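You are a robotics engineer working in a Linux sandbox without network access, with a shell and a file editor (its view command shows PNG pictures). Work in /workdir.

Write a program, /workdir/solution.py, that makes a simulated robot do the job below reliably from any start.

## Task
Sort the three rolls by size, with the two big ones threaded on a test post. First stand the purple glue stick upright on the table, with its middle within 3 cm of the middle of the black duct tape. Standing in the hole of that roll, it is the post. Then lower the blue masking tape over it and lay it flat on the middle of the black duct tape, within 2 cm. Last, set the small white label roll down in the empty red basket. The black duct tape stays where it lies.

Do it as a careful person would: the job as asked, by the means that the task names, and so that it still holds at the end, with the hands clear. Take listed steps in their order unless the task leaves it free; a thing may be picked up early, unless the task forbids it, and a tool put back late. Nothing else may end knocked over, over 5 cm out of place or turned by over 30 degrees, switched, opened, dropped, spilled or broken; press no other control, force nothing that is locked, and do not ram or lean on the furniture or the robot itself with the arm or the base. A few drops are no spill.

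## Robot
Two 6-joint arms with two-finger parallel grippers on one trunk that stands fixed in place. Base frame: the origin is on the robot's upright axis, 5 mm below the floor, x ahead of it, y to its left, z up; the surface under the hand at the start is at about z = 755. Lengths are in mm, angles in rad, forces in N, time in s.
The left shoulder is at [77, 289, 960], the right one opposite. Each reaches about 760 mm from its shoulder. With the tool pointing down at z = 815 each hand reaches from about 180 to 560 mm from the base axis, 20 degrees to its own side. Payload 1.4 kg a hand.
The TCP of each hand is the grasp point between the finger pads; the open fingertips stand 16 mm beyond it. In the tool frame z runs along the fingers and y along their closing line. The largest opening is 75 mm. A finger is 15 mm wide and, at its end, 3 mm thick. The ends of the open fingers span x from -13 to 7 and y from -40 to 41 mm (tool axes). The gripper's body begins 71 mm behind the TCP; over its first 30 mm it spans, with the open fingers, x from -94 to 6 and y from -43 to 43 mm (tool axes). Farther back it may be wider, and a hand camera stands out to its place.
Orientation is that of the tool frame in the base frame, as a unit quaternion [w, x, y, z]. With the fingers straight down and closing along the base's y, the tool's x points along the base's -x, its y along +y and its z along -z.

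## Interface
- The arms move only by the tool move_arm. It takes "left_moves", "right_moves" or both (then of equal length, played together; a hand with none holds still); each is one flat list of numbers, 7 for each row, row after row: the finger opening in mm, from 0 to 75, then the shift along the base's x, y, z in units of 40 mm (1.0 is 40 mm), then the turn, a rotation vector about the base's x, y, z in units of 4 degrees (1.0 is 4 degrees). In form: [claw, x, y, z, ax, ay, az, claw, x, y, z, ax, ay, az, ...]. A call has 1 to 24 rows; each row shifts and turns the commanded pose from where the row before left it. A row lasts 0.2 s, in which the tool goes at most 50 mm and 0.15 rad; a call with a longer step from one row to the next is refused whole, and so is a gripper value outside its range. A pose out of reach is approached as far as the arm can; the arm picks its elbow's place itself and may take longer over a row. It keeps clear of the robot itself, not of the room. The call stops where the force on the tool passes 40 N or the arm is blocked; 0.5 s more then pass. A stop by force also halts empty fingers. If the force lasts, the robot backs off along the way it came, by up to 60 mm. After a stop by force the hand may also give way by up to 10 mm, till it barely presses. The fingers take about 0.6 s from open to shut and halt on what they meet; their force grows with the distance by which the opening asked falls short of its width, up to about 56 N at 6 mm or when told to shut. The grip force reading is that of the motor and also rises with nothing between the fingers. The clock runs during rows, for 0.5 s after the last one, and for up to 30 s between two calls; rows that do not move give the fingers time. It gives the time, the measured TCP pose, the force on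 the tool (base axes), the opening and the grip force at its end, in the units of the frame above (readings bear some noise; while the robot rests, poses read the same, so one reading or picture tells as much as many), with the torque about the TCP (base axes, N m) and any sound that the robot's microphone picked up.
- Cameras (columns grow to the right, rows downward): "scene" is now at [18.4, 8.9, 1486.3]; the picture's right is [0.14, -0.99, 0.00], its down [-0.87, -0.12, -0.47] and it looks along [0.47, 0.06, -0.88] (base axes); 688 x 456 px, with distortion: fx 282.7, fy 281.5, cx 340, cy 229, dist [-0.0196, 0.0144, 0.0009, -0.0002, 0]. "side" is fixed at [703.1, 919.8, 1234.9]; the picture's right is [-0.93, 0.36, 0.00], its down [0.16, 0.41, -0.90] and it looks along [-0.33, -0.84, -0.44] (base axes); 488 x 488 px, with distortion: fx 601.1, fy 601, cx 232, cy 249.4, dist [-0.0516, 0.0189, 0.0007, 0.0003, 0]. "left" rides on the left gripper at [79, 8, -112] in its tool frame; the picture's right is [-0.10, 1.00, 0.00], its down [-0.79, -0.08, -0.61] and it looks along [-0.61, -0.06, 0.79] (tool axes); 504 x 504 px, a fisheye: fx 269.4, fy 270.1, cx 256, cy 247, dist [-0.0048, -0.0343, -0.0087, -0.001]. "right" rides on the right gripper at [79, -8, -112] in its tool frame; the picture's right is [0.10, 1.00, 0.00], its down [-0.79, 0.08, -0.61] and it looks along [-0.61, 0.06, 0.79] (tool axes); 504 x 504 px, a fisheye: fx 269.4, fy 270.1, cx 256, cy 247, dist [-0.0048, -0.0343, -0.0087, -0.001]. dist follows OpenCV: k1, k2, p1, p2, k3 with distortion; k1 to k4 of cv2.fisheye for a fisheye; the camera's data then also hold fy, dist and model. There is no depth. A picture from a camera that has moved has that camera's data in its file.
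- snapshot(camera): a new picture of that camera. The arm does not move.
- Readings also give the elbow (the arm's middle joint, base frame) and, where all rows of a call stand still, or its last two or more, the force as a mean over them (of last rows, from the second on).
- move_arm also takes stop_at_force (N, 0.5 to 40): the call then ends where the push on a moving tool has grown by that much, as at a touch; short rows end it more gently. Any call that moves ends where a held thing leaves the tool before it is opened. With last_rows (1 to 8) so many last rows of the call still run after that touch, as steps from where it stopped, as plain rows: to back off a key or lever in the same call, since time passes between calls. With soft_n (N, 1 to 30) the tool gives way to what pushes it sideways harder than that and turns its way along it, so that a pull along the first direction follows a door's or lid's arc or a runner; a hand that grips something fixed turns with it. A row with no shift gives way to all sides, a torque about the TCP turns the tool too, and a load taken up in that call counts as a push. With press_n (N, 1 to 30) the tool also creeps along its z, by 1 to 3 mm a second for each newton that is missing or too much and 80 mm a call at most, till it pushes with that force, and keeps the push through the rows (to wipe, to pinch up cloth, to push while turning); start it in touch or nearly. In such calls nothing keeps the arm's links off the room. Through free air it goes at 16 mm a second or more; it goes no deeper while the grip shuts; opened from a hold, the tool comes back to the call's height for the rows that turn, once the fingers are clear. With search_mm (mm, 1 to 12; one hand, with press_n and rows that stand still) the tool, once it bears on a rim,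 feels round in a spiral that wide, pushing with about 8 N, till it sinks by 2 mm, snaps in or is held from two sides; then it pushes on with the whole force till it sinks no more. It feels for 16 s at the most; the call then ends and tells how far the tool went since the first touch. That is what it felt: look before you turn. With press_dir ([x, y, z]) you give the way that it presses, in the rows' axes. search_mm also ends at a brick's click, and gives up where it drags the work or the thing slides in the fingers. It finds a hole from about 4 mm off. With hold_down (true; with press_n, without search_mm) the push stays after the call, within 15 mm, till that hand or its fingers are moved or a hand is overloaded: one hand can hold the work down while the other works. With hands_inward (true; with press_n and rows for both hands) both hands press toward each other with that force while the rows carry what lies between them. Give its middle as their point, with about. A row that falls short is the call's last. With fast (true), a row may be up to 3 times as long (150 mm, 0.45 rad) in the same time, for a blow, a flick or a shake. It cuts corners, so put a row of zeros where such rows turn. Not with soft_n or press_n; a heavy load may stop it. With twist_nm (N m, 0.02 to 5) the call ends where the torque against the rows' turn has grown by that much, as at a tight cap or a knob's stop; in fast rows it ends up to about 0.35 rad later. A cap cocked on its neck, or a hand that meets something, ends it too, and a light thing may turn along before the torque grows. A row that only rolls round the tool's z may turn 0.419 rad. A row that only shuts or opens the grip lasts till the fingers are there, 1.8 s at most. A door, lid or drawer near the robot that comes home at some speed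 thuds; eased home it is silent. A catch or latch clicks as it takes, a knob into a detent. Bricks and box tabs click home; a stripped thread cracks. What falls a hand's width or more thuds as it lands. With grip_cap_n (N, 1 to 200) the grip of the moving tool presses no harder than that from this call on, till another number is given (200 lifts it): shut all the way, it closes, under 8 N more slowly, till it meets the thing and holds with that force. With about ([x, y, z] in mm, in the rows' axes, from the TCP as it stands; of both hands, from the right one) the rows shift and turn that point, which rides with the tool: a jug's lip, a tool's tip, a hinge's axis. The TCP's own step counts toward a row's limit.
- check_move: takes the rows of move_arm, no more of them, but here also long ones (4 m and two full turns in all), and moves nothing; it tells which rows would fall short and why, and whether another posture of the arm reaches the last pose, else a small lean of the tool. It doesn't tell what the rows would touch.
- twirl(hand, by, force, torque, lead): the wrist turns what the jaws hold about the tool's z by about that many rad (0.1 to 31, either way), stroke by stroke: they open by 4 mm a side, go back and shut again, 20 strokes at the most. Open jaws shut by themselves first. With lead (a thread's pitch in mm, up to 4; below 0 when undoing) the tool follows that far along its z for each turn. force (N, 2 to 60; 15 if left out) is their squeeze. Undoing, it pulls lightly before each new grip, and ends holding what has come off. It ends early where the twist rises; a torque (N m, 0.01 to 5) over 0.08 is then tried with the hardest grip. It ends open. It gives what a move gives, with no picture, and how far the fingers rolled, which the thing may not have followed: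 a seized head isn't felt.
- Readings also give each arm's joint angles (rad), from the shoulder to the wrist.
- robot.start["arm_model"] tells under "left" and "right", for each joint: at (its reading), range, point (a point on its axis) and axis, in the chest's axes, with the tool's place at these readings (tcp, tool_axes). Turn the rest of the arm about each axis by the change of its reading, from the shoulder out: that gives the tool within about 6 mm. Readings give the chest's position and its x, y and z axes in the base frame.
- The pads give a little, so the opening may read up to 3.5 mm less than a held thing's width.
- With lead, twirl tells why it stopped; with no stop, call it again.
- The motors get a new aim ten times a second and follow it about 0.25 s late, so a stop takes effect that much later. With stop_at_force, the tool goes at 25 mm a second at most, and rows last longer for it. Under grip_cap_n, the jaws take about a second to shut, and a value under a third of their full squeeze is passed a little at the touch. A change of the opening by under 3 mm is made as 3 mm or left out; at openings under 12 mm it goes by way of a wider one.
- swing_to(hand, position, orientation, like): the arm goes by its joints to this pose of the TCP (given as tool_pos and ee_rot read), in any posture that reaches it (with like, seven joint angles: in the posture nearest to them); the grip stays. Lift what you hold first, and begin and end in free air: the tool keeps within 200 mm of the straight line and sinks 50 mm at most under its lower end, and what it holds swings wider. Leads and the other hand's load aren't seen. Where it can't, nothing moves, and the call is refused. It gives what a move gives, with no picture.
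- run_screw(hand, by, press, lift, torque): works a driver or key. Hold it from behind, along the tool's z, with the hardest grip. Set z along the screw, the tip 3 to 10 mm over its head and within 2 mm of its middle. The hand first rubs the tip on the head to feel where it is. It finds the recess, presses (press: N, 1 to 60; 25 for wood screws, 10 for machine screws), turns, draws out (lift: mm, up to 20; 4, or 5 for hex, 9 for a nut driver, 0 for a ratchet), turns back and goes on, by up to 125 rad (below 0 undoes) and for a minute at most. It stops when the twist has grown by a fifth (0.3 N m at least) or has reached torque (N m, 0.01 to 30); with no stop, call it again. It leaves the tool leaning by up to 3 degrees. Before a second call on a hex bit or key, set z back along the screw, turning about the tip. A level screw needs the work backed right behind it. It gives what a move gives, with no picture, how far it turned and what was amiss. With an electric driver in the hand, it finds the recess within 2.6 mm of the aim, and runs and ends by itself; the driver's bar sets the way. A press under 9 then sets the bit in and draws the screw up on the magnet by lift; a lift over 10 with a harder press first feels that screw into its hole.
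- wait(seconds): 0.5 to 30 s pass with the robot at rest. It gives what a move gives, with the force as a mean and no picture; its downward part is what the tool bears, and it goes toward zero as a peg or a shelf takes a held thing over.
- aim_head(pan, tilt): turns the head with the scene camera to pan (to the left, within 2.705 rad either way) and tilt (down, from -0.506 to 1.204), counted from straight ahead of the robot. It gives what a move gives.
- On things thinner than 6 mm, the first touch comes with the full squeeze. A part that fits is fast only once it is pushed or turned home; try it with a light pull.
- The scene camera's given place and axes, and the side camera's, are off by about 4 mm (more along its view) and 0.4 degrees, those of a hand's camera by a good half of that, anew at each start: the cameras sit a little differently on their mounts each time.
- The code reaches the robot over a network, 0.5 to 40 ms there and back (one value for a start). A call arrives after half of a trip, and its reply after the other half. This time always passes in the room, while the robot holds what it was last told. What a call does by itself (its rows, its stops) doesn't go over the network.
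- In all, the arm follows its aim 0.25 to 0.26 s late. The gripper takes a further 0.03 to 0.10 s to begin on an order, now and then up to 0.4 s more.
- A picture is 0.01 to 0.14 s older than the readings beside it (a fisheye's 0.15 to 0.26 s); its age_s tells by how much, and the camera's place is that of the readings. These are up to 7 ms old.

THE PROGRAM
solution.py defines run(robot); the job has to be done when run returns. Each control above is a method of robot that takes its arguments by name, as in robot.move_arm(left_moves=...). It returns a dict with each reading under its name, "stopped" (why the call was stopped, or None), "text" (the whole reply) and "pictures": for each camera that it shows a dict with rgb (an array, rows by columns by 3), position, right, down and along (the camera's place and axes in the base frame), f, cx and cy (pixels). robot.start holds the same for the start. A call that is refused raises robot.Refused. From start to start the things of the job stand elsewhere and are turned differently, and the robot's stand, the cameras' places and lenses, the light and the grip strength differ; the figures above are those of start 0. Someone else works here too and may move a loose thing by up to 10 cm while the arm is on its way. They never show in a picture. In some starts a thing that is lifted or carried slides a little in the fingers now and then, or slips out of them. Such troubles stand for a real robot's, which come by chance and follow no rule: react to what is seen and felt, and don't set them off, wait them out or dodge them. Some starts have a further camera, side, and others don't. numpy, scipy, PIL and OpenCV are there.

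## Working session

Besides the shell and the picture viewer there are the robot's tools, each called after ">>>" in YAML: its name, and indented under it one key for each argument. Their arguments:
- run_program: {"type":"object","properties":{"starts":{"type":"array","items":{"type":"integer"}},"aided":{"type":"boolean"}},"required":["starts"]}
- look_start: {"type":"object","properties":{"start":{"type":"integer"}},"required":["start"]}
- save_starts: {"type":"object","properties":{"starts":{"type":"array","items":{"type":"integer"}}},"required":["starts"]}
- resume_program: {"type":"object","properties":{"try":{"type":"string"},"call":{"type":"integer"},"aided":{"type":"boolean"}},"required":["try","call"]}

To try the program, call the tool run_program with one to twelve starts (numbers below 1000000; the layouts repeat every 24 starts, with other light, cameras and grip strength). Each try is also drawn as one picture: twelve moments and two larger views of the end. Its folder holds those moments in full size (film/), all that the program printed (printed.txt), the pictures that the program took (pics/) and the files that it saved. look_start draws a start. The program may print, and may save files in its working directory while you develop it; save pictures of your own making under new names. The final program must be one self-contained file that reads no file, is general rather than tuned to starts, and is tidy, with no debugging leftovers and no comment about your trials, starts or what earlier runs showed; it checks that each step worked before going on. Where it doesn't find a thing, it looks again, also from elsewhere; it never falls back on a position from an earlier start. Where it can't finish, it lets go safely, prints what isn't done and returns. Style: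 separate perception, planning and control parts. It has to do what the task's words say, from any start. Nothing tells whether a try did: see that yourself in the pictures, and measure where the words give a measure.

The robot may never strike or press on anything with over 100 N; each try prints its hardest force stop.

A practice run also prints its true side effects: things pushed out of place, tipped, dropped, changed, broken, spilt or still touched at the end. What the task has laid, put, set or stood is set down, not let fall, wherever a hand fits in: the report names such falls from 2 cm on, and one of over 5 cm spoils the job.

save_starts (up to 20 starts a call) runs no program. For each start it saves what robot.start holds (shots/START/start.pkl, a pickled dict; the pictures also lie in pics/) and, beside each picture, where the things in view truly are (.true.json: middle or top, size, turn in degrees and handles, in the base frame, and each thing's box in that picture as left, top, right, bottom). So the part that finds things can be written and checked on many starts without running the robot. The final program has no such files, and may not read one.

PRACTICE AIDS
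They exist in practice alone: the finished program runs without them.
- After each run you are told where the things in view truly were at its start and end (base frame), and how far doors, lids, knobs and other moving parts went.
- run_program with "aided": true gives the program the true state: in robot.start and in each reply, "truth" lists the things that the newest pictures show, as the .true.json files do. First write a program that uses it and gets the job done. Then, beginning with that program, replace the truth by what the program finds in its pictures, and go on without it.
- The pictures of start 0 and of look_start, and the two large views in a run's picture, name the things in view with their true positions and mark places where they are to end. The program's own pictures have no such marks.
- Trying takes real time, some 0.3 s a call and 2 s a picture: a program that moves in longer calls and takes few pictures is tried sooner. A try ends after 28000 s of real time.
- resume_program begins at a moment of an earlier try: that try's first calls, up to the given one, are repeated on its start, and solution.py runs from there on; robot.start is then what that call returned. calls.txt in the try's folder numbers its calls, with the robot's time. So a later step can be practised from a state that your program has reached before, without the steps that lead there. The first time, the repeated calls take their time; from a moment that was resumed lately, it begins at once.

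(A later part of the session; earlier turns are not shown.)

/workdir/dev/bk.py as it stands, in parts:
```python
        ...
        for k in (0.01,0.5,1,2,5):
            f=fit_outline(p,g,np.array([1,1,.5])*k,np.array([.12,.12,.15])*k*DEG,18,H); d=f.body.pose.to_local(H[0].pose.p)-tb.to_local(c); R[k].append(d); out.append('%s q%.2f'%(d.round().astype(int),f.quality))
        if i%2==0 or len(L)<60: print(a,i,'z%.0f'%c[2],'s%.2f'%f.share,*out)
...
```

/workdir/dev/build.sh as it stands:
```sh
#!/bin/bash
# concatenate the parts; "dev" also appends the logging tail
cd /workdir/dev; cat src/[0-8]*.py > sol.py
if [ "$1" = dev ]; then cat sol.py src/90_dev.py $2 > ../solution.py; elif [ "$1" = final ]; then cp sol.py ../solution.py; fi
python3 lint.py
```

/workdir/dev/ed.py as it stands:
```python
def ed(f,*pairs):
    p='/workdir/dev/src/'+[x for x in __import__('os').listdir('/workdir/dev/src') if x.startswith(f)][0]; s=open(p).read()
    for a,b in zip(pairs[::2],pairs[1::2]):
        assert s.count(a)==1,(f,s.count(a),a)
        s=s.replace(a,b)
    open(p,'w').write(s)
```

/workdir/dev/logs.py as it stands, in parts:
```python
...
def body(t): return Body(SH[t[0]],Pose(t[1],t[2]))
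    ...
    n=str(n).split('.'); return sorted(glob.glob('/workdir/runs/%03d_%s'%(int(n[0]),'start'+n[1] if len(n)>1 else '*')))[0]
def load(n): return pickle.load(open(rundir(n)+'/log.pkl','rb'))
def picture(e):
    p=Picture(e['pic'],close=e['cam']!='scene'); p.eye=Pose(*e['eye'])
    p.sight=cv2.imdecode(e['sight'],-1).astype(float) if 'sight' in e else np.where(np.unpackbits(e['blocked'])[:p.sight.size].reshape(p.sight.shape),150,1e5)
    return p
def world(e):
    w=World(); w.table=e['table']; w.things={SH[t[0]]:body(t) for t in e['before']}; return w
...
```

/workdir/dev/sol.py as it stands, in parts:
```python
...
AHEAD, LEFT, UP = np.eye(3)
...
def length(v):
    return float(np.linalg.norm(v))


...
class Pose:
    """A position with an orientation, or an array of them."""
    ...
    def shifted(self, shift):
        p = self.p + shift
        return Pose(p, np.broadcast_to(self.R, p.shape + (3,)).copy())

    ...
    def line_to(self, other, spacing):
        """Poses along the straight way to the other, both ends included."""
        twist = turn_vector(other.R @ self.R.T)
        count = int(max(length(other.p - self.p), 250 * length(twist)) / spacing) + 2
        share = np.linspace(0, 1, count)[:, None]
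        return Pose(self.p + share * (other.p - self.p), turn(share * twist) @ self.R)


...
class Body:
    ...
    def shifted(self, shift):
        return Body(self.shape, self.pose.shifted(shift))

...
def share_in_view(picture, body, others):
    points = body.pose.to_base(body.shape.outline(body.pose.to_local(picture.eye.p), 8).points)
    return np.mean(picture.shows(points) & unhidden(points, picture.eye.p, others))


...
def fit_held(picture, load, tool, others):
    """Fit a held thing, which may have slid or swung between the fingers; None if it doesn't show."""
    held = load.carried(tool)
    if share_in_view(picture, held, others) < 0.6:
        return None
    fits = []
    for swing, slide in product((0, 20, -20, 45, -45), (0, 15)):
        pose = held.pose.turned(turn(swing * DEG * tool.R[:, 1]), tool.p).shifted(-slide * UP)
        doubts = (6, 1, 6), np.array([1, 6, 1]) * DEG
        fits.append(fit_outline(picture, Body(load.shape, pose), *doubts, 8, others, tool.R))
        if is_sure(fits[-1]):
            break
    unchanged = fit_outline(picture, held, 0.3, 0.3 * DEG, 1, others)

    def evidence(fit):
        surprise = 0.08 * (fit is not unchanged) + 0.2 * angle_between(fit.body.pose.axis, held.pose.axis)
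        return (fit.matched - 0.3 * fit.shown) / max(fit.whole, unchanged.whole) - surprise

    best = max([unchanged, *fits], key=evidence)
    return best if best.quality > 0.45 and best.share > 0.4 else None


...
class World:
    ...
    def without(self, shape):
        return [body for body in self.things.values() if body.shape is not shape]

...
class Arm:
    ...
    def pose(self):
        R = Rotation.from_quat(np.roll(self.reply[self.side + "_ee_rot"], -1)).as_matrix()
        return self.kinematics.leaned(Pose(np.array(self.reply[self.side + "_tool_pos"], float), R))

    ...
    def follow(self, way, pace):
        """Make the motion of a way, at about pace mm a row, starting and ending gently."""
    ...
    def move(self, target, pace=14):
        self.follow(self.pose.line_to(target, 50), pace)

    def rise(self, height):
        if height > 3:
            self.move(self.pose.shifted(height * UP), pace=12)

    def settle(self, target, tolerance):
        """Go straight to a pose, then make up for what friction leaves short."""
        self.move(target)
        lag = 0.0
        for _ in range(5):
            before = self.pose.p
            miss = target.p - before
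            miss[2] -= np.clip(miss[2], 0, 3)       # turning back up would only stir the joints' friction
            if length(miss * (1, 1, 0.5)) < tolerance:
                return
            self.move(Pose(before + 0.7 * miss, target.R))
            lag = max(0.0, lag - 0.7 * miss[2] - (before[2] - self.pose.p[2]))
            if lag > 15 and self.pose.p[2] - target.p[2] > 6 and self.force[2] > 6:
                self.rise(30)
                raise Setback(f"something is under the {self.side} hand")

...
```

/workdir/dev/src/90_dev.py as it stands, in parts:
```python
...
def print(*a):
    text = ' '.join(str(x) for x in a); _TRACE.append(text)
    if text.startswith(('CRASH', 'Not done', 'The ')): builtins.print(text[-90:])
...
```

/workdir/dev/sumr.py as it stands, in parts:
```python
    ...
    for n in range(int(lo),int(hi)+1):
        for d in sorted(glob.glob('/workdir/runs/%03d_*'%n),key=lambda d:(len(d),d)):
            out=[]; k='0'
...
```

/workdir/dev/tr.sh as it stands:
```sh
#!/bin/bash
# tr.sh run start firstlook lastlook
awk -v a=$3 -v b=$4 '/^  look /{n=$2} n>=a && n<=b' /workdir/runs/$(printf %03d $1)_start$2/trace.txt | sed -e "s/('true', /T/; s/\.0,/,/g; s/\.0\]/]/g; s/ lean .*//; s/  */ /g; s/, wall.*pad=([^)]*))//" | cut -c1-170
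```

>>> run_program:
  starts: [9,0,3,4,6,10,12,15,17,19]
  aided: true

```text
start 9: the program ran to its end; ended at 146 s after 122 calls; force stops 0; side effects: none; picture: runs/014_start9/film.png
truly, at the start (base frame, mm): glue stick middle [448.0, -177.0, 790.0], turned -96.0 degrees; sorting table top [516.0, -123.0, 748.0], turned -96.0 degrees; masking tape middle [267.0, -146.0, 760.0], turned 97.0 degrees; duct tape middle [508.0, -295.0, 772.0], turned -96.0 degrees; spare label roll middle [260.0, 111.0, 776.0], turned 34.0 degrees; spare basket top [563.0, 162.0, 752.0], turned -72.0 degrees; glue stick cap middle [448.0, -177.0, 828.0], turned -96.0 degrees; spare basket middle [563.0, 162.0, 808.0], turned -72.0 degrees
truly, at the end (base frame, mm): glue stick middle [508.0, -297.0, 790.0], turned -121.0 degrees; sorting table top [516.0, -123.0, 748.0], turned -96.0 degrees; masking tape middle [510.0, -290.0, 808.0], turned -123.0 degrees; duct tape middle [508.0, -295.0, 772.0], turned -96.0 degrees; spare label roll middle [615.0, 185.0, 780.0], turned 108.0 degrees; spare basket top [563.0, 162.0, 752.0], turned -72.0 degrees; glue stick cap middle [508.0, -297.0, 828.0], turned -121.0 degrees
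The job is done.

start 0: the program ran to its end; ended at 153 s after 126 calls; force stops 0; side effects: tape was dropped, not set down; picture: runs/014_start0/film.png
truly, at the start (base frame, mm): glue stick middle [447.0, -84.0, 797.0], turned -97.0 degrees; sorting table top [500.0, -172.0, 755.0], turned -97.0 degrees; masking tape middle [262.0, -34.0, 768.0], turned 69.0 degrees; duct tape middle [334.0, -188.0, 779.0], turned -97.0 degrees; spare label roll middle [298.0, 167.0, 783.0], turned -117.0 degrees; spare basket top [634.0, 264.0, 759.0], turned -156.0 degrees; glue stick cap middle [447.0, -84.0, 835.0], turned -97.0 degrees; spare basket middle [634.0, 264.0, 815.0], turned -156.0 degrees
truly, at the end (base frame, mm): glue stick middle [334.0, -188.0, 797.0], turned -112.0 degrees; sorting table top [500.0, -172.0, 755.0], turned -97.0 degrees; masking tape middle [333.0, -194.0, 816.0], turned -29.0 degrees; duct tape middle [334.0, -188.0, 779.0], turned -97.0 degrees; spare label roll middle [616.0, 194.0, 787.0], turned -86.0 degrees; spare basket top [634.0, 264.0, 759.0], turned -156.0 degrees; glue stick cap middle [334.0, -188.0, 835.0], turned -112.0 degrees
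The job is done.

start 3: the program ran to its end; ended at 161 s after 134 calls; force stops 0; side effects: tape tipped; picture: runs/014_start3/film.png
truly, at the start (base frame, mm): glue stick middle [445.0, -18.0, 788.0], turned -91.0 degrees; sorting table top [506.0, -96.0, 746.0], turned -91.0 degrees; masking tape middle [285.0, -22.0, 759.0], turned -49.0 degrees; duct tape middle [515.0, -124.0, 770.0], turned -91.0 degrees; spare label roll middle [260.0, 229.0, 774.0], turned -127.0 degrees; spare basket top [652.0, 259.0, 750.0], turned 113.0 degrees; glue stick cap middle [445.0, -18.0, 826.0], turned -91.0 degrees; spare basket middle [652.0, 259.0, 806.0], turned 113.0 degrees
truly, at the end (base frame, mm): 
The job is done.

start 4: the program ran to its end; ended at 183 s after 157 calls; force stops 0; side effects: none; picture: runs/014_start4/film.png
truly, at the start (base frame, mm): glue stick middle [433.0, -185.0, 801.0], turned -95.0 degrees; sorting table top [501.0, -125.0, 759.0], turned -95.0 degrees; masking tape middle [239.0, -283.0, 771.0], turned 81.0 degrees; duct tape middle [373.0, -272.0, 783.0], turned -95.0 degrees; spare label roll middle [276.0, 109.0, 787.0], turned -83.0 degrees; spare basket top [556.0, 162.0, 763.0], turned -10.0 degrees; glue stick cap middle [433.0, -185.0, 839.0], turned -95.0 degrees; spare basket middle [556.0, 162.0, 819.0], turned -10.0 degrees
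truly, at the end (base frame, mm): glue stick middle [374.0, -273.0, 801.0], turned -112.0 degrees; sorting table top [501.0, -125.0, 759.0], turned -95.0 degrees; masking tape middle [377.0, -270.0, 819.0], turned 14.0 degrees; duct tape middle [373.0, -272.0, 783.0], turned -95.0 degrees; spare label roll middle [477.0, 237.0, 791.0], turned -125.0 degrees; spare basket top [556.0, 162.0, 763.0], turned -10.0 degrees; glue stick cap middle [374.0, -273.0, 839.0], turned -112.0 degrees
The job is done.

start 6: the program ran to its end; ended at 191 s after 161 calls; force stops 0; side effects: tape tipped; picture: runs/014_start6/film.png
truly, at the start (base frame, mm): glue stick middle [483.0, -135.0, 784.0], turned -96.0 degrees; sorting table top [550.0, -99.0, 742.0], turned -96.0 degrees; masking tape middle [269.0, -106.0, 754.0], turned -124.0 degrees; duct tape middle [565.0, -244.0, 765.0], turned -96.0 degrees; spare label roll middle [374.0, 167.0, 769.0], turned 107.0 degrees; glue stick cap middle [483.0, -135.0, 822.0], turned -96.0 degrees; left drawer of the table middle [406.0, 217.0, 647.0], slid to 0.0 (shut 0.0, open 310.0)
truly, at the end (base frame, mm): glue stick middle [567.0, -243.0, 784.0], turned 140.0 degrees; sorting table top [550.0, -99.0, 742.0], turned -96.0 degrees; masking tape middle [565.0, -244.0, 802.0], turned -1.0 degrees; duct tape middle [564.0, -244.0, 765.0], turned -95.0 degrees; spare label roll middle [635.0, 172.0, 773.0], turned 122.0 degrees; spare basket top [689.0, 67.0, 745.0], turned -95.0 degrees; glue stick cap middle [567.0, -243.0, 822.0], turned 140.0 degrees
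truly, parts that move: left drawer of the table slides from 0 (shut) to 310 (open) mm: 0 at the start, 0 to 0 on the way, 0 at the end
The job is done.

start 10: the program ran to its end; ended at 163 s after 138 calls; force stops 0; side effects: none; picture: runs/014_start10/film.png
truly, at the start (base frame, mm): glue stick middle [466.0, 42.0, 783.0], turned -95.0 degrees; sorting table top [513.0, -145.0, 741.0], turned -95.0 degrees; masking tape middle [259.0, 77.0, 753.0], turned -136.0 degrees; duct tape middle [329.0, -172.0, 765.0], turned -95.0 degrees; spare label roll middle [309.0, 360.0, 769.0], turned 67.0 degrees; spare basket top [592.0, 416.0, 745.0], turned 179.0 degrees; glue stick cap middle [466.0, 42.0, 821.0], turned -95.0 degrees; spare basket middle [592.0, 416.0, 801.0], turned 179.0 degrees
truly, at the end (base frame, mm): glue stick middle [332.0, -174.0, 783.0], turned -124.0 degrees; sorting table top [513.0, -145.0, 741.0], turned -95.0 degrees; masking tape middle [328.0, -174.0, 801.0], turned -78.0 degrees; duct tape middle [329.0, -172.0, 765.0], turned -95.0 degrees; spare label roll middle [646.0, 411.0, 773.0], turned 22.0 degrees; spare basket top [592.0, 416.0, 745.0], turned 179.0 degrees; glue stick cap middle [332.0, -174.0, 821.0], turned -124.0 degrees; spare basket middle [592.0, 416.0, 801.0], turned 179.0 degrees
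The job is done.

start 12: the program ran to its end; ended at 143 s after 124 calls; force stops 0; side effects: none; picture: runs/014_start12/film.png
truly, at the start (base frame, mm): glue stick middle [461.0, -40.0, 785.0], turned -96.0 degrees; sorting table top [518.0, -99.0, 743.0], turned -96.0 degrees; masking tape middle [344.0, -29.0, 756.0], turned 70.0 degrees; duct tape middle [380.0, -231.0, 767.0], turned -96.0 degrees; spare label roll middle [320.0, 208.0, 771.0], turned -159.0 degrees; glue stick cap middle [461.0, -40.0, 823.0], turned -96.0 degrees; spare basket middle [627.0, 326.0, 803.0], turned 99.0 degrees
truly, at the end (base frame, mm): glue stick middle [381.0, -232.0, 785.0], turned -111.0 degrees; sorting table top [518.0, -99.0, 743.0], turned -96.0 degrees; masking tape middle [382.0, -230.0, 804.0], turned 16.0 degrees; duct tape middle [380.0, -232.0, 767.0], turned -96.0 degrees; spare label roll middle [681.0, 333.0, 775.0], turned -115.0 degrees; spare basket top [627.0, 326.0, 747.0], turned 99.0 degrees; glue stick cap middle [381.0, -232.0, 823.0], turned -111.0 degrees; spare basket middle [627.0, 326.0, 803.0], turned 99.0 degrees
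The job is done.

start 15: the program ran to its end; ended at 142 s after 118 calls; force stops 0; side effects: tape was dropped, not set down; picture: runs/014_start15/film.png
truly, at the start (base frame, mm): glue stick middle [481.0, -117.0, 790.0], turned -86.0 degrees; sorting table top [540.0, -65.0, 748.0], turned -86.0 degrees; masking tape middle [285.0, -90.0, 760.0], turned -61.0 degrees; duct tape middle [352.0, -261.0, 772.0], turned -86.0 degrees; spare label roll middle [245.0, 72.0, 776.0], turned 27.0 degrees; spare basket top [670.0, 182.0, 752.0], turned -28.0 degrees; glue stick cap middle [481.0, -117.0, 828.0], turned -86.0 degrees
truly, at the end (base frame, mm): glue stick middle [353.0, -261.0, 790.0], turned -101.0 degrees; sorting table top [540.0, -65.0, 748.0], turned -86.0 degrees; masking tape middle [358.0, -266.0, 808.0], turned 80.0 degrees; duct tape middle [351.0, -261.0, 772.0], turned -86.0 degrees; spare label roll middle [537.0, 182.0, 780.0], turned 87.0 degrees; spare basket top [670.0, 182.0, 752.0], turned -28.0 degrees; glue stick cap middle [353.0, -261.0, 828.0], turned -101.0 degrees
The job is done.

start 17: the program ran to its end; ended at 157 s after 127 calls; force stops 0; side effects: tape tipped; picture: runs/014_start17/film.png
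truly, at the start (base frame, mm): glue stick middle [445.0, 63.0, 785.0], turned -96.0 degrees; sorting table top [490.0, -126.0, 743.0], turned -96.0 degrees; masking tape middle [253.0, -46.0, 755.0], turned -98.0 degrees; duct tape middle [392.0, -81.0, 767.0], turned -96.0 degrees; spare label roll middle [329.0, 275.0, 771.0], turned -88.0 degrees; spare basket top [650.0, 352.0, 747.0], turned 138.0 degrees; glue stick cap middle [445.0, 63.0, 823.0], turned -96.0 degrees; spare basket middle [650.0, 352.0, 803.0], turned 138.0 degrees
truly, at the end (base frame, mm): glue stick middle [392.0, -82.0, 785.0], turned -125.0 degrees; sorting table top [490.0, -126.0, 743.0], turned -96.0 degrees; masking tape middle [396.0, -81.0, 803.0], turned -144.0 degrees; duct tape middle [394.0, -83.0, 767.0], turned -95.0 degrees; spare label roll middle [690.0, 321.0, 775.0], turned -45.0 degrees; spare basket top [650.0, 352.0, 747.0], turned 138.0 degrees; glue stick cap middle [392.0, -82.0, 823.0], turned -125.0 degrees
The job is done.

start 19: the program ran to its end; ended at 205 s after 159 calls; force stops 0; side effects: tape tipped; picture: runs/014_start19/film.png
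truly, at the start (base frame, mm): glue stick middle [548.0, 2.0, 794.0], turned -86.0 degrees; sorting table top [573.0, -16.0, 752.0], turned -86.0 degrees; masking tape middle [344.0, -74.0, 765.0], turned 54.0 degrees; duct tape middle [541.0, -102.0, 776.0], turned -86.0 degrees; spare label roll middle [326.0, 278.0, 780.0], turned -65.0 degrees; spare basket top [582.0, 301.0, 756.0], turned -81.0 degrees; glue stick cap middle [548.0, 2.0, 832.0], turned -86.0 degrees; spare basket middle [582.0, 301.0, 812.0], turned -81.0 degrees; right drawer of the table middle [421.0, -328.0, 657.0], slid to 0.0 (shut 0.0, open 310.0)
truly, at the end (base frame, mm): glue stick middle [546.0, -100.0, 794.0], turned -117.0 degrees; sorting table top [573.0, -16.0, 752.0], turned -86.0 degrees; masking tape middle [546.0, -108.0, 813.0], turned -116.0 degrees; duct tape middle [541.0, -102.0, 776.0], turned -86.0 degrees; spare label roll middle [653.0, 259.0, 784.0], turned -138.0 degrees; spare basket top [582.0, 301.0, 756.0], turned -81.0 degrees; right drawer of the table middle [421.0, -328.0, 657.0], slid to 0.0 (shut 0.0, open 310.0); spare basket middle [582.0, 301.0, 812.0], turned -81.0 degrees
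truly, parts that move: right drawer of the table slides from 0 (shut) to 310 (open) mm: 0 at the start, 0 to 0 on the way, 0 at the end
The job is done.
```

```bash
cd /workdir/dev && python sumr.py 14 | cut -c1-520; for s in 3 6 17 19 0 15; do echo "== $s"; grep -E "^DROP|maskin .*true|^GRIP|^RELEASE" ../runs/014_start$s/trace.txt | sed -e "s/.*('true', /T/; s/\.0//g" | uniq | tr '\n' ' '; echo; done
```

```text
14.0 | glue@0:r,p10l70o60 G R | mask@8:r,p0l18o46 G DROP 13 1@12 <masking tape slipped out of fingers.@12> SEEK mask@14 | mask@15:r,p0l18o33 G R | labe@23:l,p44l34o75 gone:labe@24l <label roll is not where it was.@24> | labe@25:l,p36l34o75 G R <The job is done.> <calls 126 looks 36 cpu 10>
14.3 | glue@0:r,p20l70o60 G R | mask@9:r,p10l18o46 G DROP 19 2@14 <masking tape slipped out of fingers.@14> SEEK mask@16 | mask@17:r,p10l18o46 G R | labe@26:l,p44l34o75 G R <The job is done.> <calls 134 looks 37 cpu 8>
14.4 | glue@0:r,p10l70o60 G R | mask@8:r,p0l18o46 G DROP 8 17@12 <masking tape slipped out of fingers.@12> SEEK mask@14 | mask@15:r,p0l18o46 G <masking tape slipped out of fingers.@18> SEEK mask@19 | mask@20:r,p0l18o46 G R | labe@28:l,p44l34o75 gone:labe@29l <label roll is not where it was.@29> | labe@30:l,p28l34o75 G slid(16.6,0.9) <label roll slipped out of fingers.@35> SEEK labe@37 | labe@38:l,p0l34o75 G R <The job is done.> <calls 157 looks 49 cpu 9>
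14.6 | glue@0:r,p20l70o60 G R | mask@10:r,p20l18o46 G DROP 21 2@14 <masking tape slipped out of fingers.@14> SEEK glue@16 | glue@17:r,p50l85o46 G R SEEK mask@25 | mask@26:r,p20l18o46 G R | labe@34:l,p36l44o75 G NOFIT R <The job is done.> <calls 161 looks 45 cpu 14>
14.9 | glue@0:r,p10l70o60 G R | mask@8:r,p10l18o46 G DROP 10 1@12 <masking tape slipped out of fingers.@12> SEEK mask@14 | mask@15:r,p10l18o46 G R | labe@23:l,p36l34o75 G R <The job is done.> <calls 122 looks 36 cpu 8>
14.10 | glue@0:l,p30l70o60 G R | mask@9:r,p0l18o46 G DROP 10 2@13 <masking tape slipped out of fingers.@13> SEEK mask@15 | mask@16:r,p10l18o46 G R | labe@28:l,p44l34o75 G R <The job is done.> <calls 138 looks 41 cpu 11>
14.12 | glue@0:r,p20l70o60 G R | mask@10:r,p10l18o46 G DROP 9 13@14 <masking tape slipped out of fingers.@14> SEEK mask@16 | mask@17:r,p10l18o46 G R | labe@26:l,p44l34o75 G R <The job is done.> <calls 124 looks 38 cpu 8>
14.15 | glue@0:r,p10l70o60 G R | mask@8:r,p10l18o46 G DROP 12 1@12 <masking tape slipped out of fingers.@12> SEEK mask@14 | mask@15:r,p0l18o33 G R | labe@24:l,p20l34o75 G NOFIT R <The job is done.> <calls 118 looks 35 cpu 8>
14.17 | glue@0:l,p20l70o60 G R | mask@8:r,p0l18o46 G DROP 13 1@13 <masking tape slipped out of fingers.@13> SEEK mask@15 | mask@16:r,p10l18o46 G R | labe@26:l,p44l34o75 G R <The job is done.> <calls 127 looks 37 cpu 10>
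14.19 | glue@0:r,p40l70o60 G R | mask@8:r,p20l18o46 G DROP 12 1@12 <masking tape slipped out of fingers.@12> SEEK mask@14 | mask@15:r,p40l18o46 G R | labe@24:l,p44l34o75 gone:labe@25l <label roll is not where it was.@25> | labe@26:l,p44l34o75 G NOFITx2 <something is under left hand.@33> NOFIT <something is under left hand.@36> aside slid(10.0,2.5) <something is under left hand.@38> slid(26.8,2.2) R <The job is done.> <calls 159 looks 47 cpu 13>
== 3
T[285, -22, 759], 0) GRIP right RELEASE right T[285, -22, 759], 0) GRIP right T[280, -26, 805], 2) DROP 19 24 GRIP right T[464, 13, 798], 178) T[515, -125, 871], 178) T[516, -124, 824], 179) RELEASE right GRIP left RELEASE left 
== 6
T[269, -106, 754], 0) GRIP right RELEASE right T[269, -106, 754], 0) GRIP right T[266, -111, 804], 1) DROP 21 24 T[424, -139, 754], 180) GRIP right RELEASE right T[424, -139, 754], 180) GRIP right T[416, -145, 798], 178) T[567, -245, 879], 179) T[565, -244, 815], 179) RELEASE right T[565, -244, 802], 180) GRIP left RELEASE left T[565, -244, 802], 180) 
== 17
T[253, -46, 755], 0) GRIP left T[253, -46, 755], 0) RELEASE left T[253, -46, 755], 0) GRIP right T[247, -46, 804], 2) DROP 13 18 T[234, 49, 755], 180) GRIP right T[245, 63, 798], 178) T[393, -77, 879], 179) T[391, -82, 815], 179) T[394, -80, 814], 180) RELEASE right T[396, -81, 803], 180) GRIP left RELEASE left T[396, -81, 803], 180) 
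== 19
T[344, -74, 765], 0) GRIP right RELEASE right T[344, -74, 765], 0) GRIP right T[336, -77, 812], 2) DROP 12 14 GRIP right T[552, 26, 796], 177) T[548, -106, 891], 176) T[546, -108, 827], 180) T[546, -108, 823], 180) RELEASE right T[546, -108, 813], 180) GRIP left T[546, -108, 813], 180) RELEASE left T[546, -108, 813], 180) 
== 0
T[262, -34, 768], 0) GRIP right T[262, -34, 768], 0) RELEASE right T[262, -34, 768], 0) GRIP right T[263, -38, 814], 1) DROP 13 16 T[324, -181, 816], 0) GRIP right T[322, -180, 865], 1) T[334, -196, 894], 1) T[333, -194, 828], 0) RELEASE right T[333, -194, 816], 0) GRIP left RELEASE left T[333, -194, 816], 0) 
== 15
T[285, -90, 760], 0) GRIP right T[285, -90, 760], 0) RELEASE right T[285, -90, 760], 0) GRIP right T[281, -92, 810], 2) DROP 12 14 T[344, -263, 808], 0) GRIP right T[336, -267, 858], 2) T[365, -269, 878], 1) T[356, -266, 885], 0) T[355, -266, 820], 0) RELEASE right T[358, -266, 808], 0) GRIP left RELEASE left T[358, -266, 808], 0) 
```

```bash
cd /workdir/dev && ./tr.sh 14 19 24 47 | cut -c1-150; python logs.py 14.19:25 14.19:32 14.19:33 14.19:36 14.19:38 14.19:40
```

```text
 look 24 call 84 scene table 753.2 0.1s UNSEEN ['duct tape']
 basket [583.7 297.4 807.6] ax [-0.2 0.2] q0.90 s1.00 T[582, 301, 812], 0)
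 maskin [545.4 -109.2 813.6] ax [0.0 -0] q0.96 s1.00 T[546, -108, 813], 180)
 label [328.1 276.4 780.9] ax [-0.0 -0.1] q0.96 s1.00 T[326, 278, 780], 0)
 glue s [544.0 -99.9 801.7] ax [-0.0 0] q0.86 s0.76 T[546, -100, 794], 0)
PICK left label p44 l34 o75
 l line_up call 85 to [325.7 280.7 858] by [70.2 -169.0 -128.8] err [-3.9 0.7 0.7] [0.6 0.3 0.7] F [2.5, 2.2, 0.2] w 74.9
 l settle call 86 to [325.7 280.7 858] by [3.9 -0.7 -0.7] err [-2.4 -0.5 1.2] [0.5 -0.3 0.3] F [-2, -0.6, 0.8] w 74.9
 look 25 call 87 left table 748.5 1.0s GONE ['label roll'] UNSEEN ['label roll']
Setback: the label roll is not where it was.
 l rise call 88 to [323.3 280.2 880.5] by [0.0 0.0 21.3] err [-0.4 -0.4 -4.9] [-0.3 0.2 -0.4] F [-1.9, -1.1, -2.7] w 74.9
 l survey call 89 to [250.0 450.0 990] by [-72.9 170.2 114.4] err [2.3 -4.2 4.4] [-0.1 -0.9 -1.1] F [-3.2, -1.5, -3.1] w 74.9
 look 26 call 90 scene table 748.5 0.8s UNSEEN ['duct tape']
 basket [583.6 297.4 803] ax [-0.2 0.2] q0.90 s1.00 T[582, 301, 812], 0)
 maskin [545.1 -109.0 809] ax [-0.0 0] q0.98 s1.00 T[546, -108, 813], 180)
 label [327.3 366.7 776.2] ax [0.0 -0] q0.95 s1.00 T[325, 368, 780], 0)
 glue s [544.2 -100.2 797] ax [-0.0 0] q0.86 s0.76 T[546, -100, 794], 0)
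PICK left label p44 l34 o75
 l line_up call 91 to [324.8 362.4 858] by [72.5 -83.4 -136.4] err [0.8 2.8 -0.8] [-1.9 -0.1 0.3] F [3.4, -0.5, -0.4] w 74.9
 l settle call 92 to [324.8 362.4 858] by [-0.8 -2.8 0.8] err [0.8 0.4 0.5] [0.0 -0.3 0.1] F [3.9, 0, 0.3] w 74.9
 look 27 call 93 left table 748.5 0.0s 
 label [323.2 369.4 778] ax [1.0 -0.8] q0.85 s1.00 T[325, 368, 780], 0)
 l settle call 94 to [321.8 364.2 832.9] by [-3.8 1.4 -25.6] err [0.4 -0.6 1] [0.0 -0.7 0.2] F [-2.5, 0.7, 2.6] w 74.9
 look 28 call 95 left table 749.9 0.0s 
 label [322.7 368.6 777.4] ax [0.7 0] q0.80 s1.00 T[325, 368, 780], 0)
 l settle call 96 to [320.3 364.3 832.4] by [-1.9 0.7 -1.5] err [-0.7 -1.3 -0.1] [0.2 0.2 0.2] F [-2.8, 0.9, 0.4] w 74.9
 l settle call 97 to [320.1 363.9 832.3] by [0.5 0.9 0] err [0.6 0.8 0.2] [0.4 -0.1 -0.2] F [2.3, -2.6, 0.7] w 74.9
 look 29 call 98 left table 749.4 0.0s 
 label [323.4 369.2 777.8] ax [0.6 -0] q0.82 s1.00 T[325, 368, 780], 0)
 l settle call 99 to [321.3 364.9 784.7] by [0.6 0.2 -47.8] err [-2.2 0.2 0.8] [-0.1 0.2 -0.1] F [-1.3, 0.6, 2.3] w 74.9
 look 30 call 100 left table 749.9 0.0s 
 label [323.1 367.2 781.3] ax [0.3 0.5] q0.69 s1.00 T[325, 368, 780], 0)
GRIP left
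 l new call 102 to [319.4 364.3 843.3] by [0.0 0.0 58.9] err [-5.3 0.0 -5.6] [0.0 1.9 -0.3] F [0.2, 0.4, -6.4] w 66.6
 look 31 call 103 left table 753.3 0.0s 
 label [318.1 366.8 834.8] ax [1.9 -0.1] NOFIT held T[316, 367, 801], 1)
PLACE ('left', 'set the label roll in the basket', 66.6, 31.8)
 l line_up call 104 to [645.8 259.9 929.8] by [331.7 -104.4 92.1] err [-3.5 1.5 -1.8] [-0.7 -0.6 0.6] F [-14.4, 0.1, -3.9] w 66.6
 l settle call 105 to [645.8 259.9 929.8] by [3.5 -1.5 1.8] err [3.0 2.1 2.4] [-0.1 -0.6 0.1] F [-14.2, 0.3, -3.7] w 66.6
 look 32 call 106 left table 753.3 0.0s UNSEEN ['basket']
 label [652.6 259.0 928.9] ax [-0.7 0] NOFIT held T[650, 262, 897], 1)
 look 33 call 107 scene table 753.3 0.0s 
 basket [582.9 298.5 808.5] ax [-0.1 0] q1.00 s0.61 T[582, 301, 812], 0)
 label [652.6 259.1 929.2] ax [-0.6 0.1] NOFIT held T[650, 262, 897], 1)
 l settle call 108 to [648.1 259.3 800.6] by [-0.7 -2.7 -131.6] err [8.0 -0.4 18.5] [-0.2 -2.3 -0.2] F [-3.8, 0.6, 3.1] w 66.6
 l settle call 109 to [650.5 259.1 806.1] by [-5.6 0.2 -13] err [10.2 -1.3 12.1] [-0.4 -2.6 -0.2] F [-8.4, 0.9, 3.7] w 66.6
 l settle call 110 to [651.8 258.8 805.9] by [-8.9 1.0 -12.3] err [9.1 -0.9 11.9] [-0.3 -2.5 0] F [-7.5, 2.1, 5.7] w 66.6
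 l settle call 111 to [651.9 258.8 805.7] by [-9.0 0.9 -12.1] err [8.9 -0.8 11.8] [-0.3 -2.2 0] F [-1.7, 1, 8.7] w 66.6
 l rise call 112 to [660.8 258.0 847.5] by [0.0 0.0 30] err [-6.2 0.2 -28.8] [0.3 1.7 0] F [-2.3, 0.9, 1.1] w 66.6
Setback: something is under the left hand.
 look 34 call 113 scene table 753.3 0.1s UNSEEN ['duct tape', 'label roll']
 basket [582.6 298.6 808.5] ax [-0.1 0] q0.98 s0.56 T[582, 301, 812], 0)
 maskin [544.7 -109.0 813.8] ax [-0.1 0] q0.99 s1.00 T[546, -108, 813], 180)
 glue s [544.2 -99.9 801.8] ax [-0.0 0] q0.86 s0.76 T[546, -100, 794], 0)
 label [658.4 255.3 815.6] ax [-0.5 -0] NOFIT held T[657, 259, 784], 0)
PLACE ('left', 'set the label roll in the basket', 66.6, 32.0)
 l line_up call 114 to [639.7 311.0 930.6] by [-14.9 52.8 111.9] err [-30.6 -0.1 -40.1] [1.0 9.1 0] F [-8.8, -1.1, -4.6] w 66.6
 l settle call 115 to [639.7 311.0 930.6] by [30.6 0.1 40.1] err [-1.6 -1.2 -0.6] [0.1 0.4 -0.3] F [-3.6, -1.1, -2.9] w 66.6
 look 35 call 116 left table 753.3 0.0s UNSEEN ['basket']
 label [641.7 306.8 926.6] ax [0.4 -0.4] NOFIT held T[641, 308, 894], 3)
 look 36 call 117 scene table 753.3 0.0s 
 basket [582.6 298.4 808.3] ax [0.0 0.1] q0.99 s0.65 T[582, 301, 812], 0)
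 label [641.8 306.9 926.9] ax [0.4 -0.1] NOFIT held T[641, 308, 894], 3)
 l settle call 118 to [639.7 310.8 800.3] by [1.6 1.0 -129.7] err [5.2 0.6 22] [-0.0 -2.0 0.2] F [-0.3, 0.4, 1.3] w 66.6
 l settle call 119 to [641.2 311.0 806.9] by [-3.7 -0.4 -15.4] err [7.0 -1.1 12.5] [-0.1 -2.8 -0.1] F [-8.6, -0.9, 1.6] w 66.6
 l settle call 120 to [642.2 310.5 806.1] by [-6.0 0.6 -13.3] err [8.4 -0.8 11.8] [-0.2 -2.3 -0.2] F [-5.2, -0.6, 4.7] w 66.6
 l settle call 121 to [643.0 310.5 805.6] by [-7.6 0.8 -12.3] err [7.8 0.1 12.1] [-0.3 -2.1 -0.2] F [-2.4, -0.4, 5.4] w 66.6
 l settle call 122 to [643.0 310.7 805.6] by [-7.8 0.1 -12.1] err [8.3 -0.9 11.4] [-0.3 -2.0 -0.2] F [-1.5, -0.3, 7.7] w 66.6
 l rise call 123 to [651.3 309.8 847] by [0.0 0.0 30] err [-3.6 1.0 -28.6] [0.2 1.5 -0.1] F [0.4, 0.4, 0.9] w 66.6
Setback: something is under the left hand.
 look 37 call 124 scene table 753.3 0.1s UNSEEN ['duct tape', 'label roll']
 basket [582.8 298.4 808.4] ax [-0.0 0] q0.97 s0.62 T[582, 301, 812], 0)
 maskin [544.7 -109.1 813.8] ax [-0.1 0] q0.99 s1.00 T[546, -108, 813], 180)
 glue s [544.3 -100.2 801.8] ax [-0.0 0] q0.86 s0.76 T[546, -100, 794], 0)
 label [651.5 307.9 815.3] ax [-0.5 0] NOFIT held T[650, 309, 784], 0)
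PLACE ('left', 'set the label roll on a free place', 66.6, 31.2)
 l line_up call 126 to [337.0 45.8 844.4] by [-310.7 -265.0 26] err [-28.6 4.3 -24.4] [4.2 6.7 0.3] F [-2.7, 3.1, 0.5] w 66.6
 l settle call 127 to [337.0 45.8 844.4] by [28.6 -4.3 24.4] err [-3.4 1.8 -6.6] [0.9 1.2 0.4] F [4.8, -4.2, -3.8] w 66.6
 in hand [4.4 -1.6 13.7] [-41.0 -1.8 -40] change 10.0 mm 2.5 deg
 look 38 call 128 left table 753.3 0.0s 
 label [336.7 42.2 824.7] ax [1.3 -3.5] q0.56 s0.99 held T[333, 43, 803], 2)
 l settle call 129 to [335.6 47.6 806] by [2.0 -0.0 -31.8] err [3.9 -2.4 9.8] [-0.9 -1.0 0.4] F [-0.8, -1, 2.4] w 66.6
 l settle call 130 to [336.7 46.9 808.9] by [-2.8 1.7 -6.9] err [3.3 -3.5 5.1] [-1.3 -1.6 0] F [-1.4, 0.6, -0.5] w 66.6
 l settle call 131 to [336.9 46.3 808.4] by [-3.1 2.9 -5.6] err [3.6 -3.0 5.2] [-1.0 -1.5 -0.1] F [-5.7, 4.2, 5] w 66.6
 l settle call 132 to [337.0 46.3 808.3] by [-3.5 3.0 -5.3] err [5.3 -3.6 5.5] [-0.8 -0.9 -0.3] F [-4.8, 3, 6.3] w 66.6
 l rise call 133 to [342.3 42.7 843.8] by [0.0 0.0 30] err [-14.2 12.6 -25.4] [3.6 4.2 -0.1] F [0.2, -0.3, -4.7] w 66.6
Setback: something is under the left hand.
 look 39 call 134 scene table 753.3 0.5s UNSEEN ['duct tape', 'label roll']
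 basket [584.8 297.9 806.9] ax [-0.1 0.2] q0.79 s0.78 T[582, 301, 812], 0)
 maskin [544.9 -109.1 813.8] ax [-0.0 -0] q0.98 s1.00 T[546, -108, 813], 180)
 glue s [544.2 -100.1 801.8] ax [-0.0 0] q0.86 s0.76 T[546, -100, 794], 0)
 label [330.6 49.8 805.3] ax [3.3 -2.8] q0.56 s0.99 held T[325, 52, 784], 6)
 look 40 call 135 scene table 753.3 0.5s UNSEEN ['duct tape', 'label roll']
 basket [584.6 297.9 806.9] ax [-0.1 0.2] q0.79 s0.78 T[582, 301, 812], 0)
 maskin [544.7 -109.0 813.8] ax [-0.1 0] q0.99 s1.00 T[546, -108, 813], 180)
 glue s [544.3 -100.0 801.8] ax [-0.0 0] q0.86 s0.76 T[546, -100, 794], 0)
 label [330.6 49.8 805.3] ax [3.3 -2.8] q0.56 s0.99 held T[325, 52, 784], 6)
PLACE ('left', 'set the label roll in the basket', 66.6, 32.1)
 l line_up call 137 to [647.5 259.3 938.6] by [319.4 204.0 120.2] err [-2.4 -4.7 3.9] [-0.1 -0.5 0.4] F [1.3, -0.9, -1.8] w 66.2
 l settle call 138 to [647.5 259.3 938.6] by [2.4 4.7 -3.9] err [-0.0 0.8 0.5] [-0.0 -0.1 0.2] F [-6.9, -0.4, -2.5] w 66.2
 in hand [25.2 -0.2 30.5] [-40.1 0.0 -40.9] change 26.8 mm 2.2 deg
 look 41 call 139 left table 753.3 0.0s UNSEEN ['basket']
 label [651.0 257.7 899.7] ax [-0.8 1.9] q0.91 s1.00 held T[649, 257, 902], 1)
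 look 42 call 140 scene table 753.3 0.0s 
 basket [582.5 298.3 808.5] ax [-0.1 0] q1.00 s0.63 T[582, 301, 812], 0)
 label [651.2 257.6 899.8] ax [-0.8 2.1] q0.91 s1.00 held T[649, 257, 902], 1)
 l settle call 141 to [648.3 257.2 837] by [0.8 -2.9 -102.1] err [2.7 0.3 5.6] [-0.3 -0.2 -0] F [-4.6, 0.6, 1.8] w 66.2
 in hand [25.2 -0.3 30.5] [-40.0 0.1 -41] change 0.2 mm 0.1 deg
 look 43 call 142 left table 753.3 0.0s UNSEEN ['basket']
 label [654.1 256.5 802.8] ax [-0.4 0.2] q0.86 s1.00 held T[652, 259, 805], 0)
 look 44 call 143 scene table 753.3 0.0s 
 basket [582.5 298.4 808.4] ax [-0.1 0] q1.00 s0.55 T[582, 301, 812], 0)
 label [654.3 256.1 803.2] ax [-0.3 0.4] q0.86 s1.00 held T[652, 259, 805], 0)
 l touch_down call 144 to [650.4 257.5 840.1] by [-0.6 -0.0 -2.5] err [0.0 0.4 -0.2] [0.0 -0.0 0] F [0.6, 0.3, 0.9] w 66.2
 l touch_down call 145 to [650.1 257.8 837.4] by [-0.3 -0.1 -2.5] err [-0.4 0.2 0.2] [0.0 -0.0 0] F [-0.7, -0.2, 1.4] w 66.2
 l touch_down call 146 to [649.7 258.0 835.1] by [0.0 0.0 -2.5] err [0.4 0.4 0.6] [-0.0 -0.1 -0] F [0.4, 0, 1.1] w 66.2
 l touch_down call 147 to [649.9 258.3 833.2] by [-0.2 -0.1 -2.5] err [-0.0 0.0 -1.6] [-0.1 0.2 -0] F [1.1, -1.1, 0.2] w 66.2
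 l touch_down call 148 to [649.8 258.3 829.1] by [-0.1 -0.0 -2.5] err [-0.6 -0.1 -0.9] [0.1 0.1 0] F [-0.7, 0.6, 1.5] w 66.2
 l touch_down call 149 to [649.2 258.2 825.7] by [0.0 0.0 -2.5] err [0.7 -0.4 1.8] [-0.0 -0.1 -0] F [0.3, -0.2, -0.1] w 66.2
 l touch_down call 150 to [649.9 257.8 825] by [0.0 0.0 -2.5] err [-0.7 0.2 0.7] [0.0 -0.0 0] F [-4.1, 0.8, 1.5] w 66.2
 l touch_down call 151 to [649.2 258.0 823.2] by [0.0 0.0 -2.5] err [-0.2 0.1 -0.3] [-0.0 -0.1 0] F [1, 0.7, 0.8] w 66.2
 l touch_down call 152 to [649.0 258.1 820.4] by [0.0 0.0 -2.5] err [0.1 0.0 1] [0.0 -0.0 0] F [-1.2, 0.5, -0.1] w 66.2
 l touch_down call 153 to [649.1 258.1 818.9] by [0.0 0.0 -2.5] err [1.8 -0.1 2.4] [-0.0 -0.4 0] F [0, 1.4, 1.2] w 66.2
RELEASE left
 l rise call 155 to [651.2 257.8 896.6] by [0.0 0.0 75] err [-0.6 0.0 -17.7] [0.1 0.9 0.1] F [-0.4, 0.4, -2.5] w 74.9
 look 45 call 156 left table 753.3 0.1s UNSEEN ['basket']
 label [654.7 256.6 783] ax [-0.7 0.5] q1.00 s0.78 T[653, 259, 784], 0)
 l rise call 157 to [650.6 257.8 886.9] by [0.0 0.0 8] err [0.9 0.1 0.3] [0.0 -0.0 0] F [-0.4, 0, -1.8] w 74.9
 l survey call 158 to [250.0 450.0 990] by [-401.5 192.1 102.8] err [6.1 -0.9 11.3] [0.2 -1.2 -1.2] F [4.6, 2.6, 3.4] w 74.9
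 look 46 call 159 scene table 754.9 0.1s UNSEEN ['duct tape']
 basket [583.3 297.4 809.3] ax [-0.2 0.2] q0.90 s1.00 T[582, 301, 812], 0)
 maskin [545.1 -109.0 815.3] ax [-0.0 0] q0.97 s1.00 T[546, -108, 813], 180)
 label [657.0 257.9 782.9] ax [-0.0 -0] q1.00 s0.76 T[653, 259, 784], 0)
 glue s [544.0 -100.0 803.4] ax [-0.0 0] q0.86 s0.76 T[546, -100, 794], 0)
The job is done.
calls 159 looks 47 cpu 13
```

View /workdir/dev/a.png

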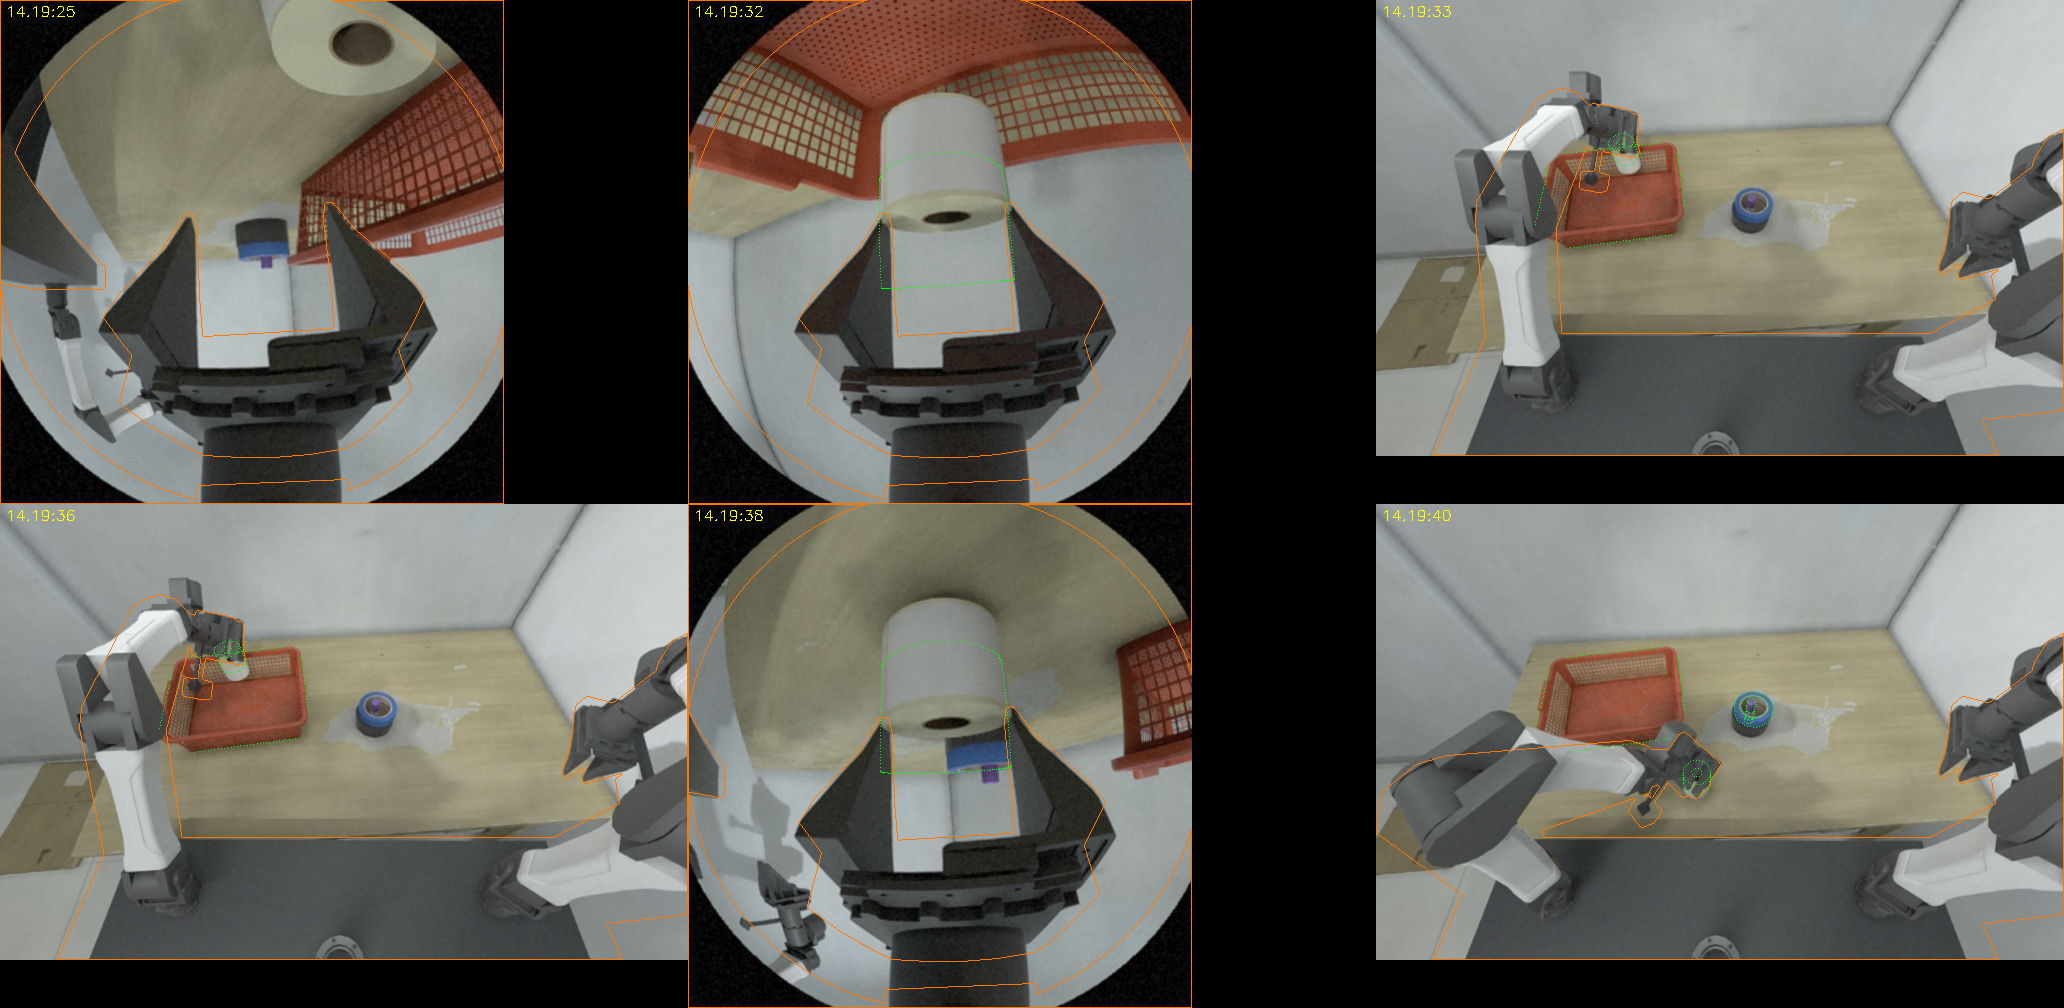

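```bash
cd /workdir/dev && cat held.py; python - <<'E'
from ed import ed
ed('20','product((0, 20, -20, 45, -45), (0, 15))','product((0, 20, -20, 45, -45), (0, 14, 28))')
ed('40','''        self.move(target)
        lag = 0.0
''','''        self.move(target)
        aim, lag = target, 0.0
''','''            self.move(Pose(before + 0.7 * miss, target.R))
''','''            aim = Pose(aim.p + 0.7 * miss, target.R @ self.pose.R.T @ aim.R)
            self.move(Pose(before + 0.7 * miss, target.R))
''','''                self.rise(30)
''','''                self.follow(aim.line_to(target.shifted((self.pose.p[2] - target.p[2] + 25) * UP), 50), 12)
''')
E
./build.sh
```

```text
from logs import *
ims=[]
for a in sys.argv[1:]:
    a=a.split(':'); L=load(a[0])
    for i in ([int(x) for x in a[1].split(',')] if len(a)>1 else range(len(L))):
        e=L[i]
        if not e.get('heldin'): continue
        ld,tp,tR=e['heldin']; tool=Pose(tp,tR); p=picture(e); ld=body(ld)
        if len(a)>2: ld=body(L[int(a[2])]['heldin'][0])
        f=fit_held(p,ld,tool,world(e).without(ld.shape))
        if f: b=f.body.carried(tool.inverse()); print(a[0],i,ld.shape.name,b.pose.p,b.pose.axis/DEG,'q%.2f s%.2f'%(f.quality,f.share))
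        else: print(a[0],i,'nofit')
        ims.append(crop(p,[f.body] if f else [],ld.carried(tool).pose.p,150,text='%s:%d'%(a[0],i)))
sheet(ims[:16],min(4,len(ims)),'a.png')
```

```bash
cd /workdir/dev && cat > t12.py <<'E'
from logs import *
from multiprocessing import Pool
def one(d):
    out=[]; L=pickle.load(open(d+'/log.pkl','rb')); n=0
    for i,e in enumerate(L):
        if not e.get('heldin') or e['cam']=='scene': continue
        ld,tp,tR=e['heldin']; tool=Pose(tp,tR); p=picture(e); ld=body(ld); O=world(e).without(ld.shape); n+=1
        f=fit_held(p,ld,tool,O); old=body(e['held'][0]); tag=d.split('/')[-1].replace('_start','.').lstrip('0')+':%d:%s'%(i,ld.shape.name[:4])
        if not f: out.append('%s nofit s%.2f/%.2f'%(tag,share_in_view(p,old,O),share_in_view(p,old,[])))
        elif length(f.body.pose.p-old.pose.p)>3: out.append('%s differs %s q%.2f'%(tag,f.body.pose.p-old.pose.p,f.quality))
        elif f.quality<.58: out.append('%s q%.2f'%(tag,f.quality))
    return n,out
D=[d for a in sys.argv[1:] for d in sorted(glob.glob('/workdir/runs/%03d_*'%int(a)))]
R=Pool(4).map(one,D); print(sum(r[0] for r in R)); print(' ; '.join(o for r in R for o in r[1]))
E
python t12.py 12 13 14
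```

```text
338
12.11:13:glue q0.57 ; 12.11:15:glue q0.51 ; 12.2:12:glue differs [-1.3  0.3 17.5] q0.69 ; 12.2:28:glue nofit s0.57/1.00 ; 12.2:48:labe nofit s0.41/1.00 ; 12.3:15:glue nofit s0.57/1.00 ; 12.5:14:glue differs [ -6.   20.4 -16.5] q0.59 ; 12.5:34:glue q0.57 ; 12.5:35:glue q0.58 ; 12.5:36:glue differs [ 4.   0.8 -1.1] q0.49 ; 12.6:12:glue q0.57 ; 12.6:33:labe nofit s0.36/1.00 ; 13.1:5:glue q0.50 ; 13.1:23:glue nofit s0.57/1.00 ; 13.1:42:labe nofit s0.32/1.00 ; 13.13:42:labe nofit s0.25/1.00 ; 13.14:13:glue q0.52 ; 13.14:14:glue nofit s0.60/1.00 ; 13.2:22:glue q0.56 ; 13.2:23:glue q0.57 ; 13.2:24:glue nofit s0.59/1.00 ; 13.2:25:glue nofit s0.57/1.00 ; 13.2:43:labe nofit s0.41/1.00 ; 13.5:12:glue q0.53 ; 13.5:13:glue nofit s0.57/1.00 ; 13.5:14:glue nofit s0.57/1.00 ; 13.5:29:labe differs [  1.7   3.5 -29.9] q0.88 ; 13.7:16:glue nofit s0.50/0.93 ; 13.7:36:labe nofit s0.40/1.00 ; 13.9:24:glue nofit s0.57/1.00 ; 14.12:7:glue q0.56 ; 14.15:31:labe nofit s0.08/1.00 ; 14.19:31:labe differs [ -2.6  -0.2 -34.7] q0.87 ; 14.19:32:labe differs [ -0.1   1.3 -34.8] q0.90 ; 14.19:35:labe differs [  1.4   1.1 -34.7] q0.92 ; 14.19:38:labe differs [ -1.4   3.2 -23.7] q0.84 ; 14.6:5:glue differs [-1.8 -1.7  2.6] q0.68 ; 14.6:8:glue q0.57 ; 14.6:41:labe nofit s0.23/1.00
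```

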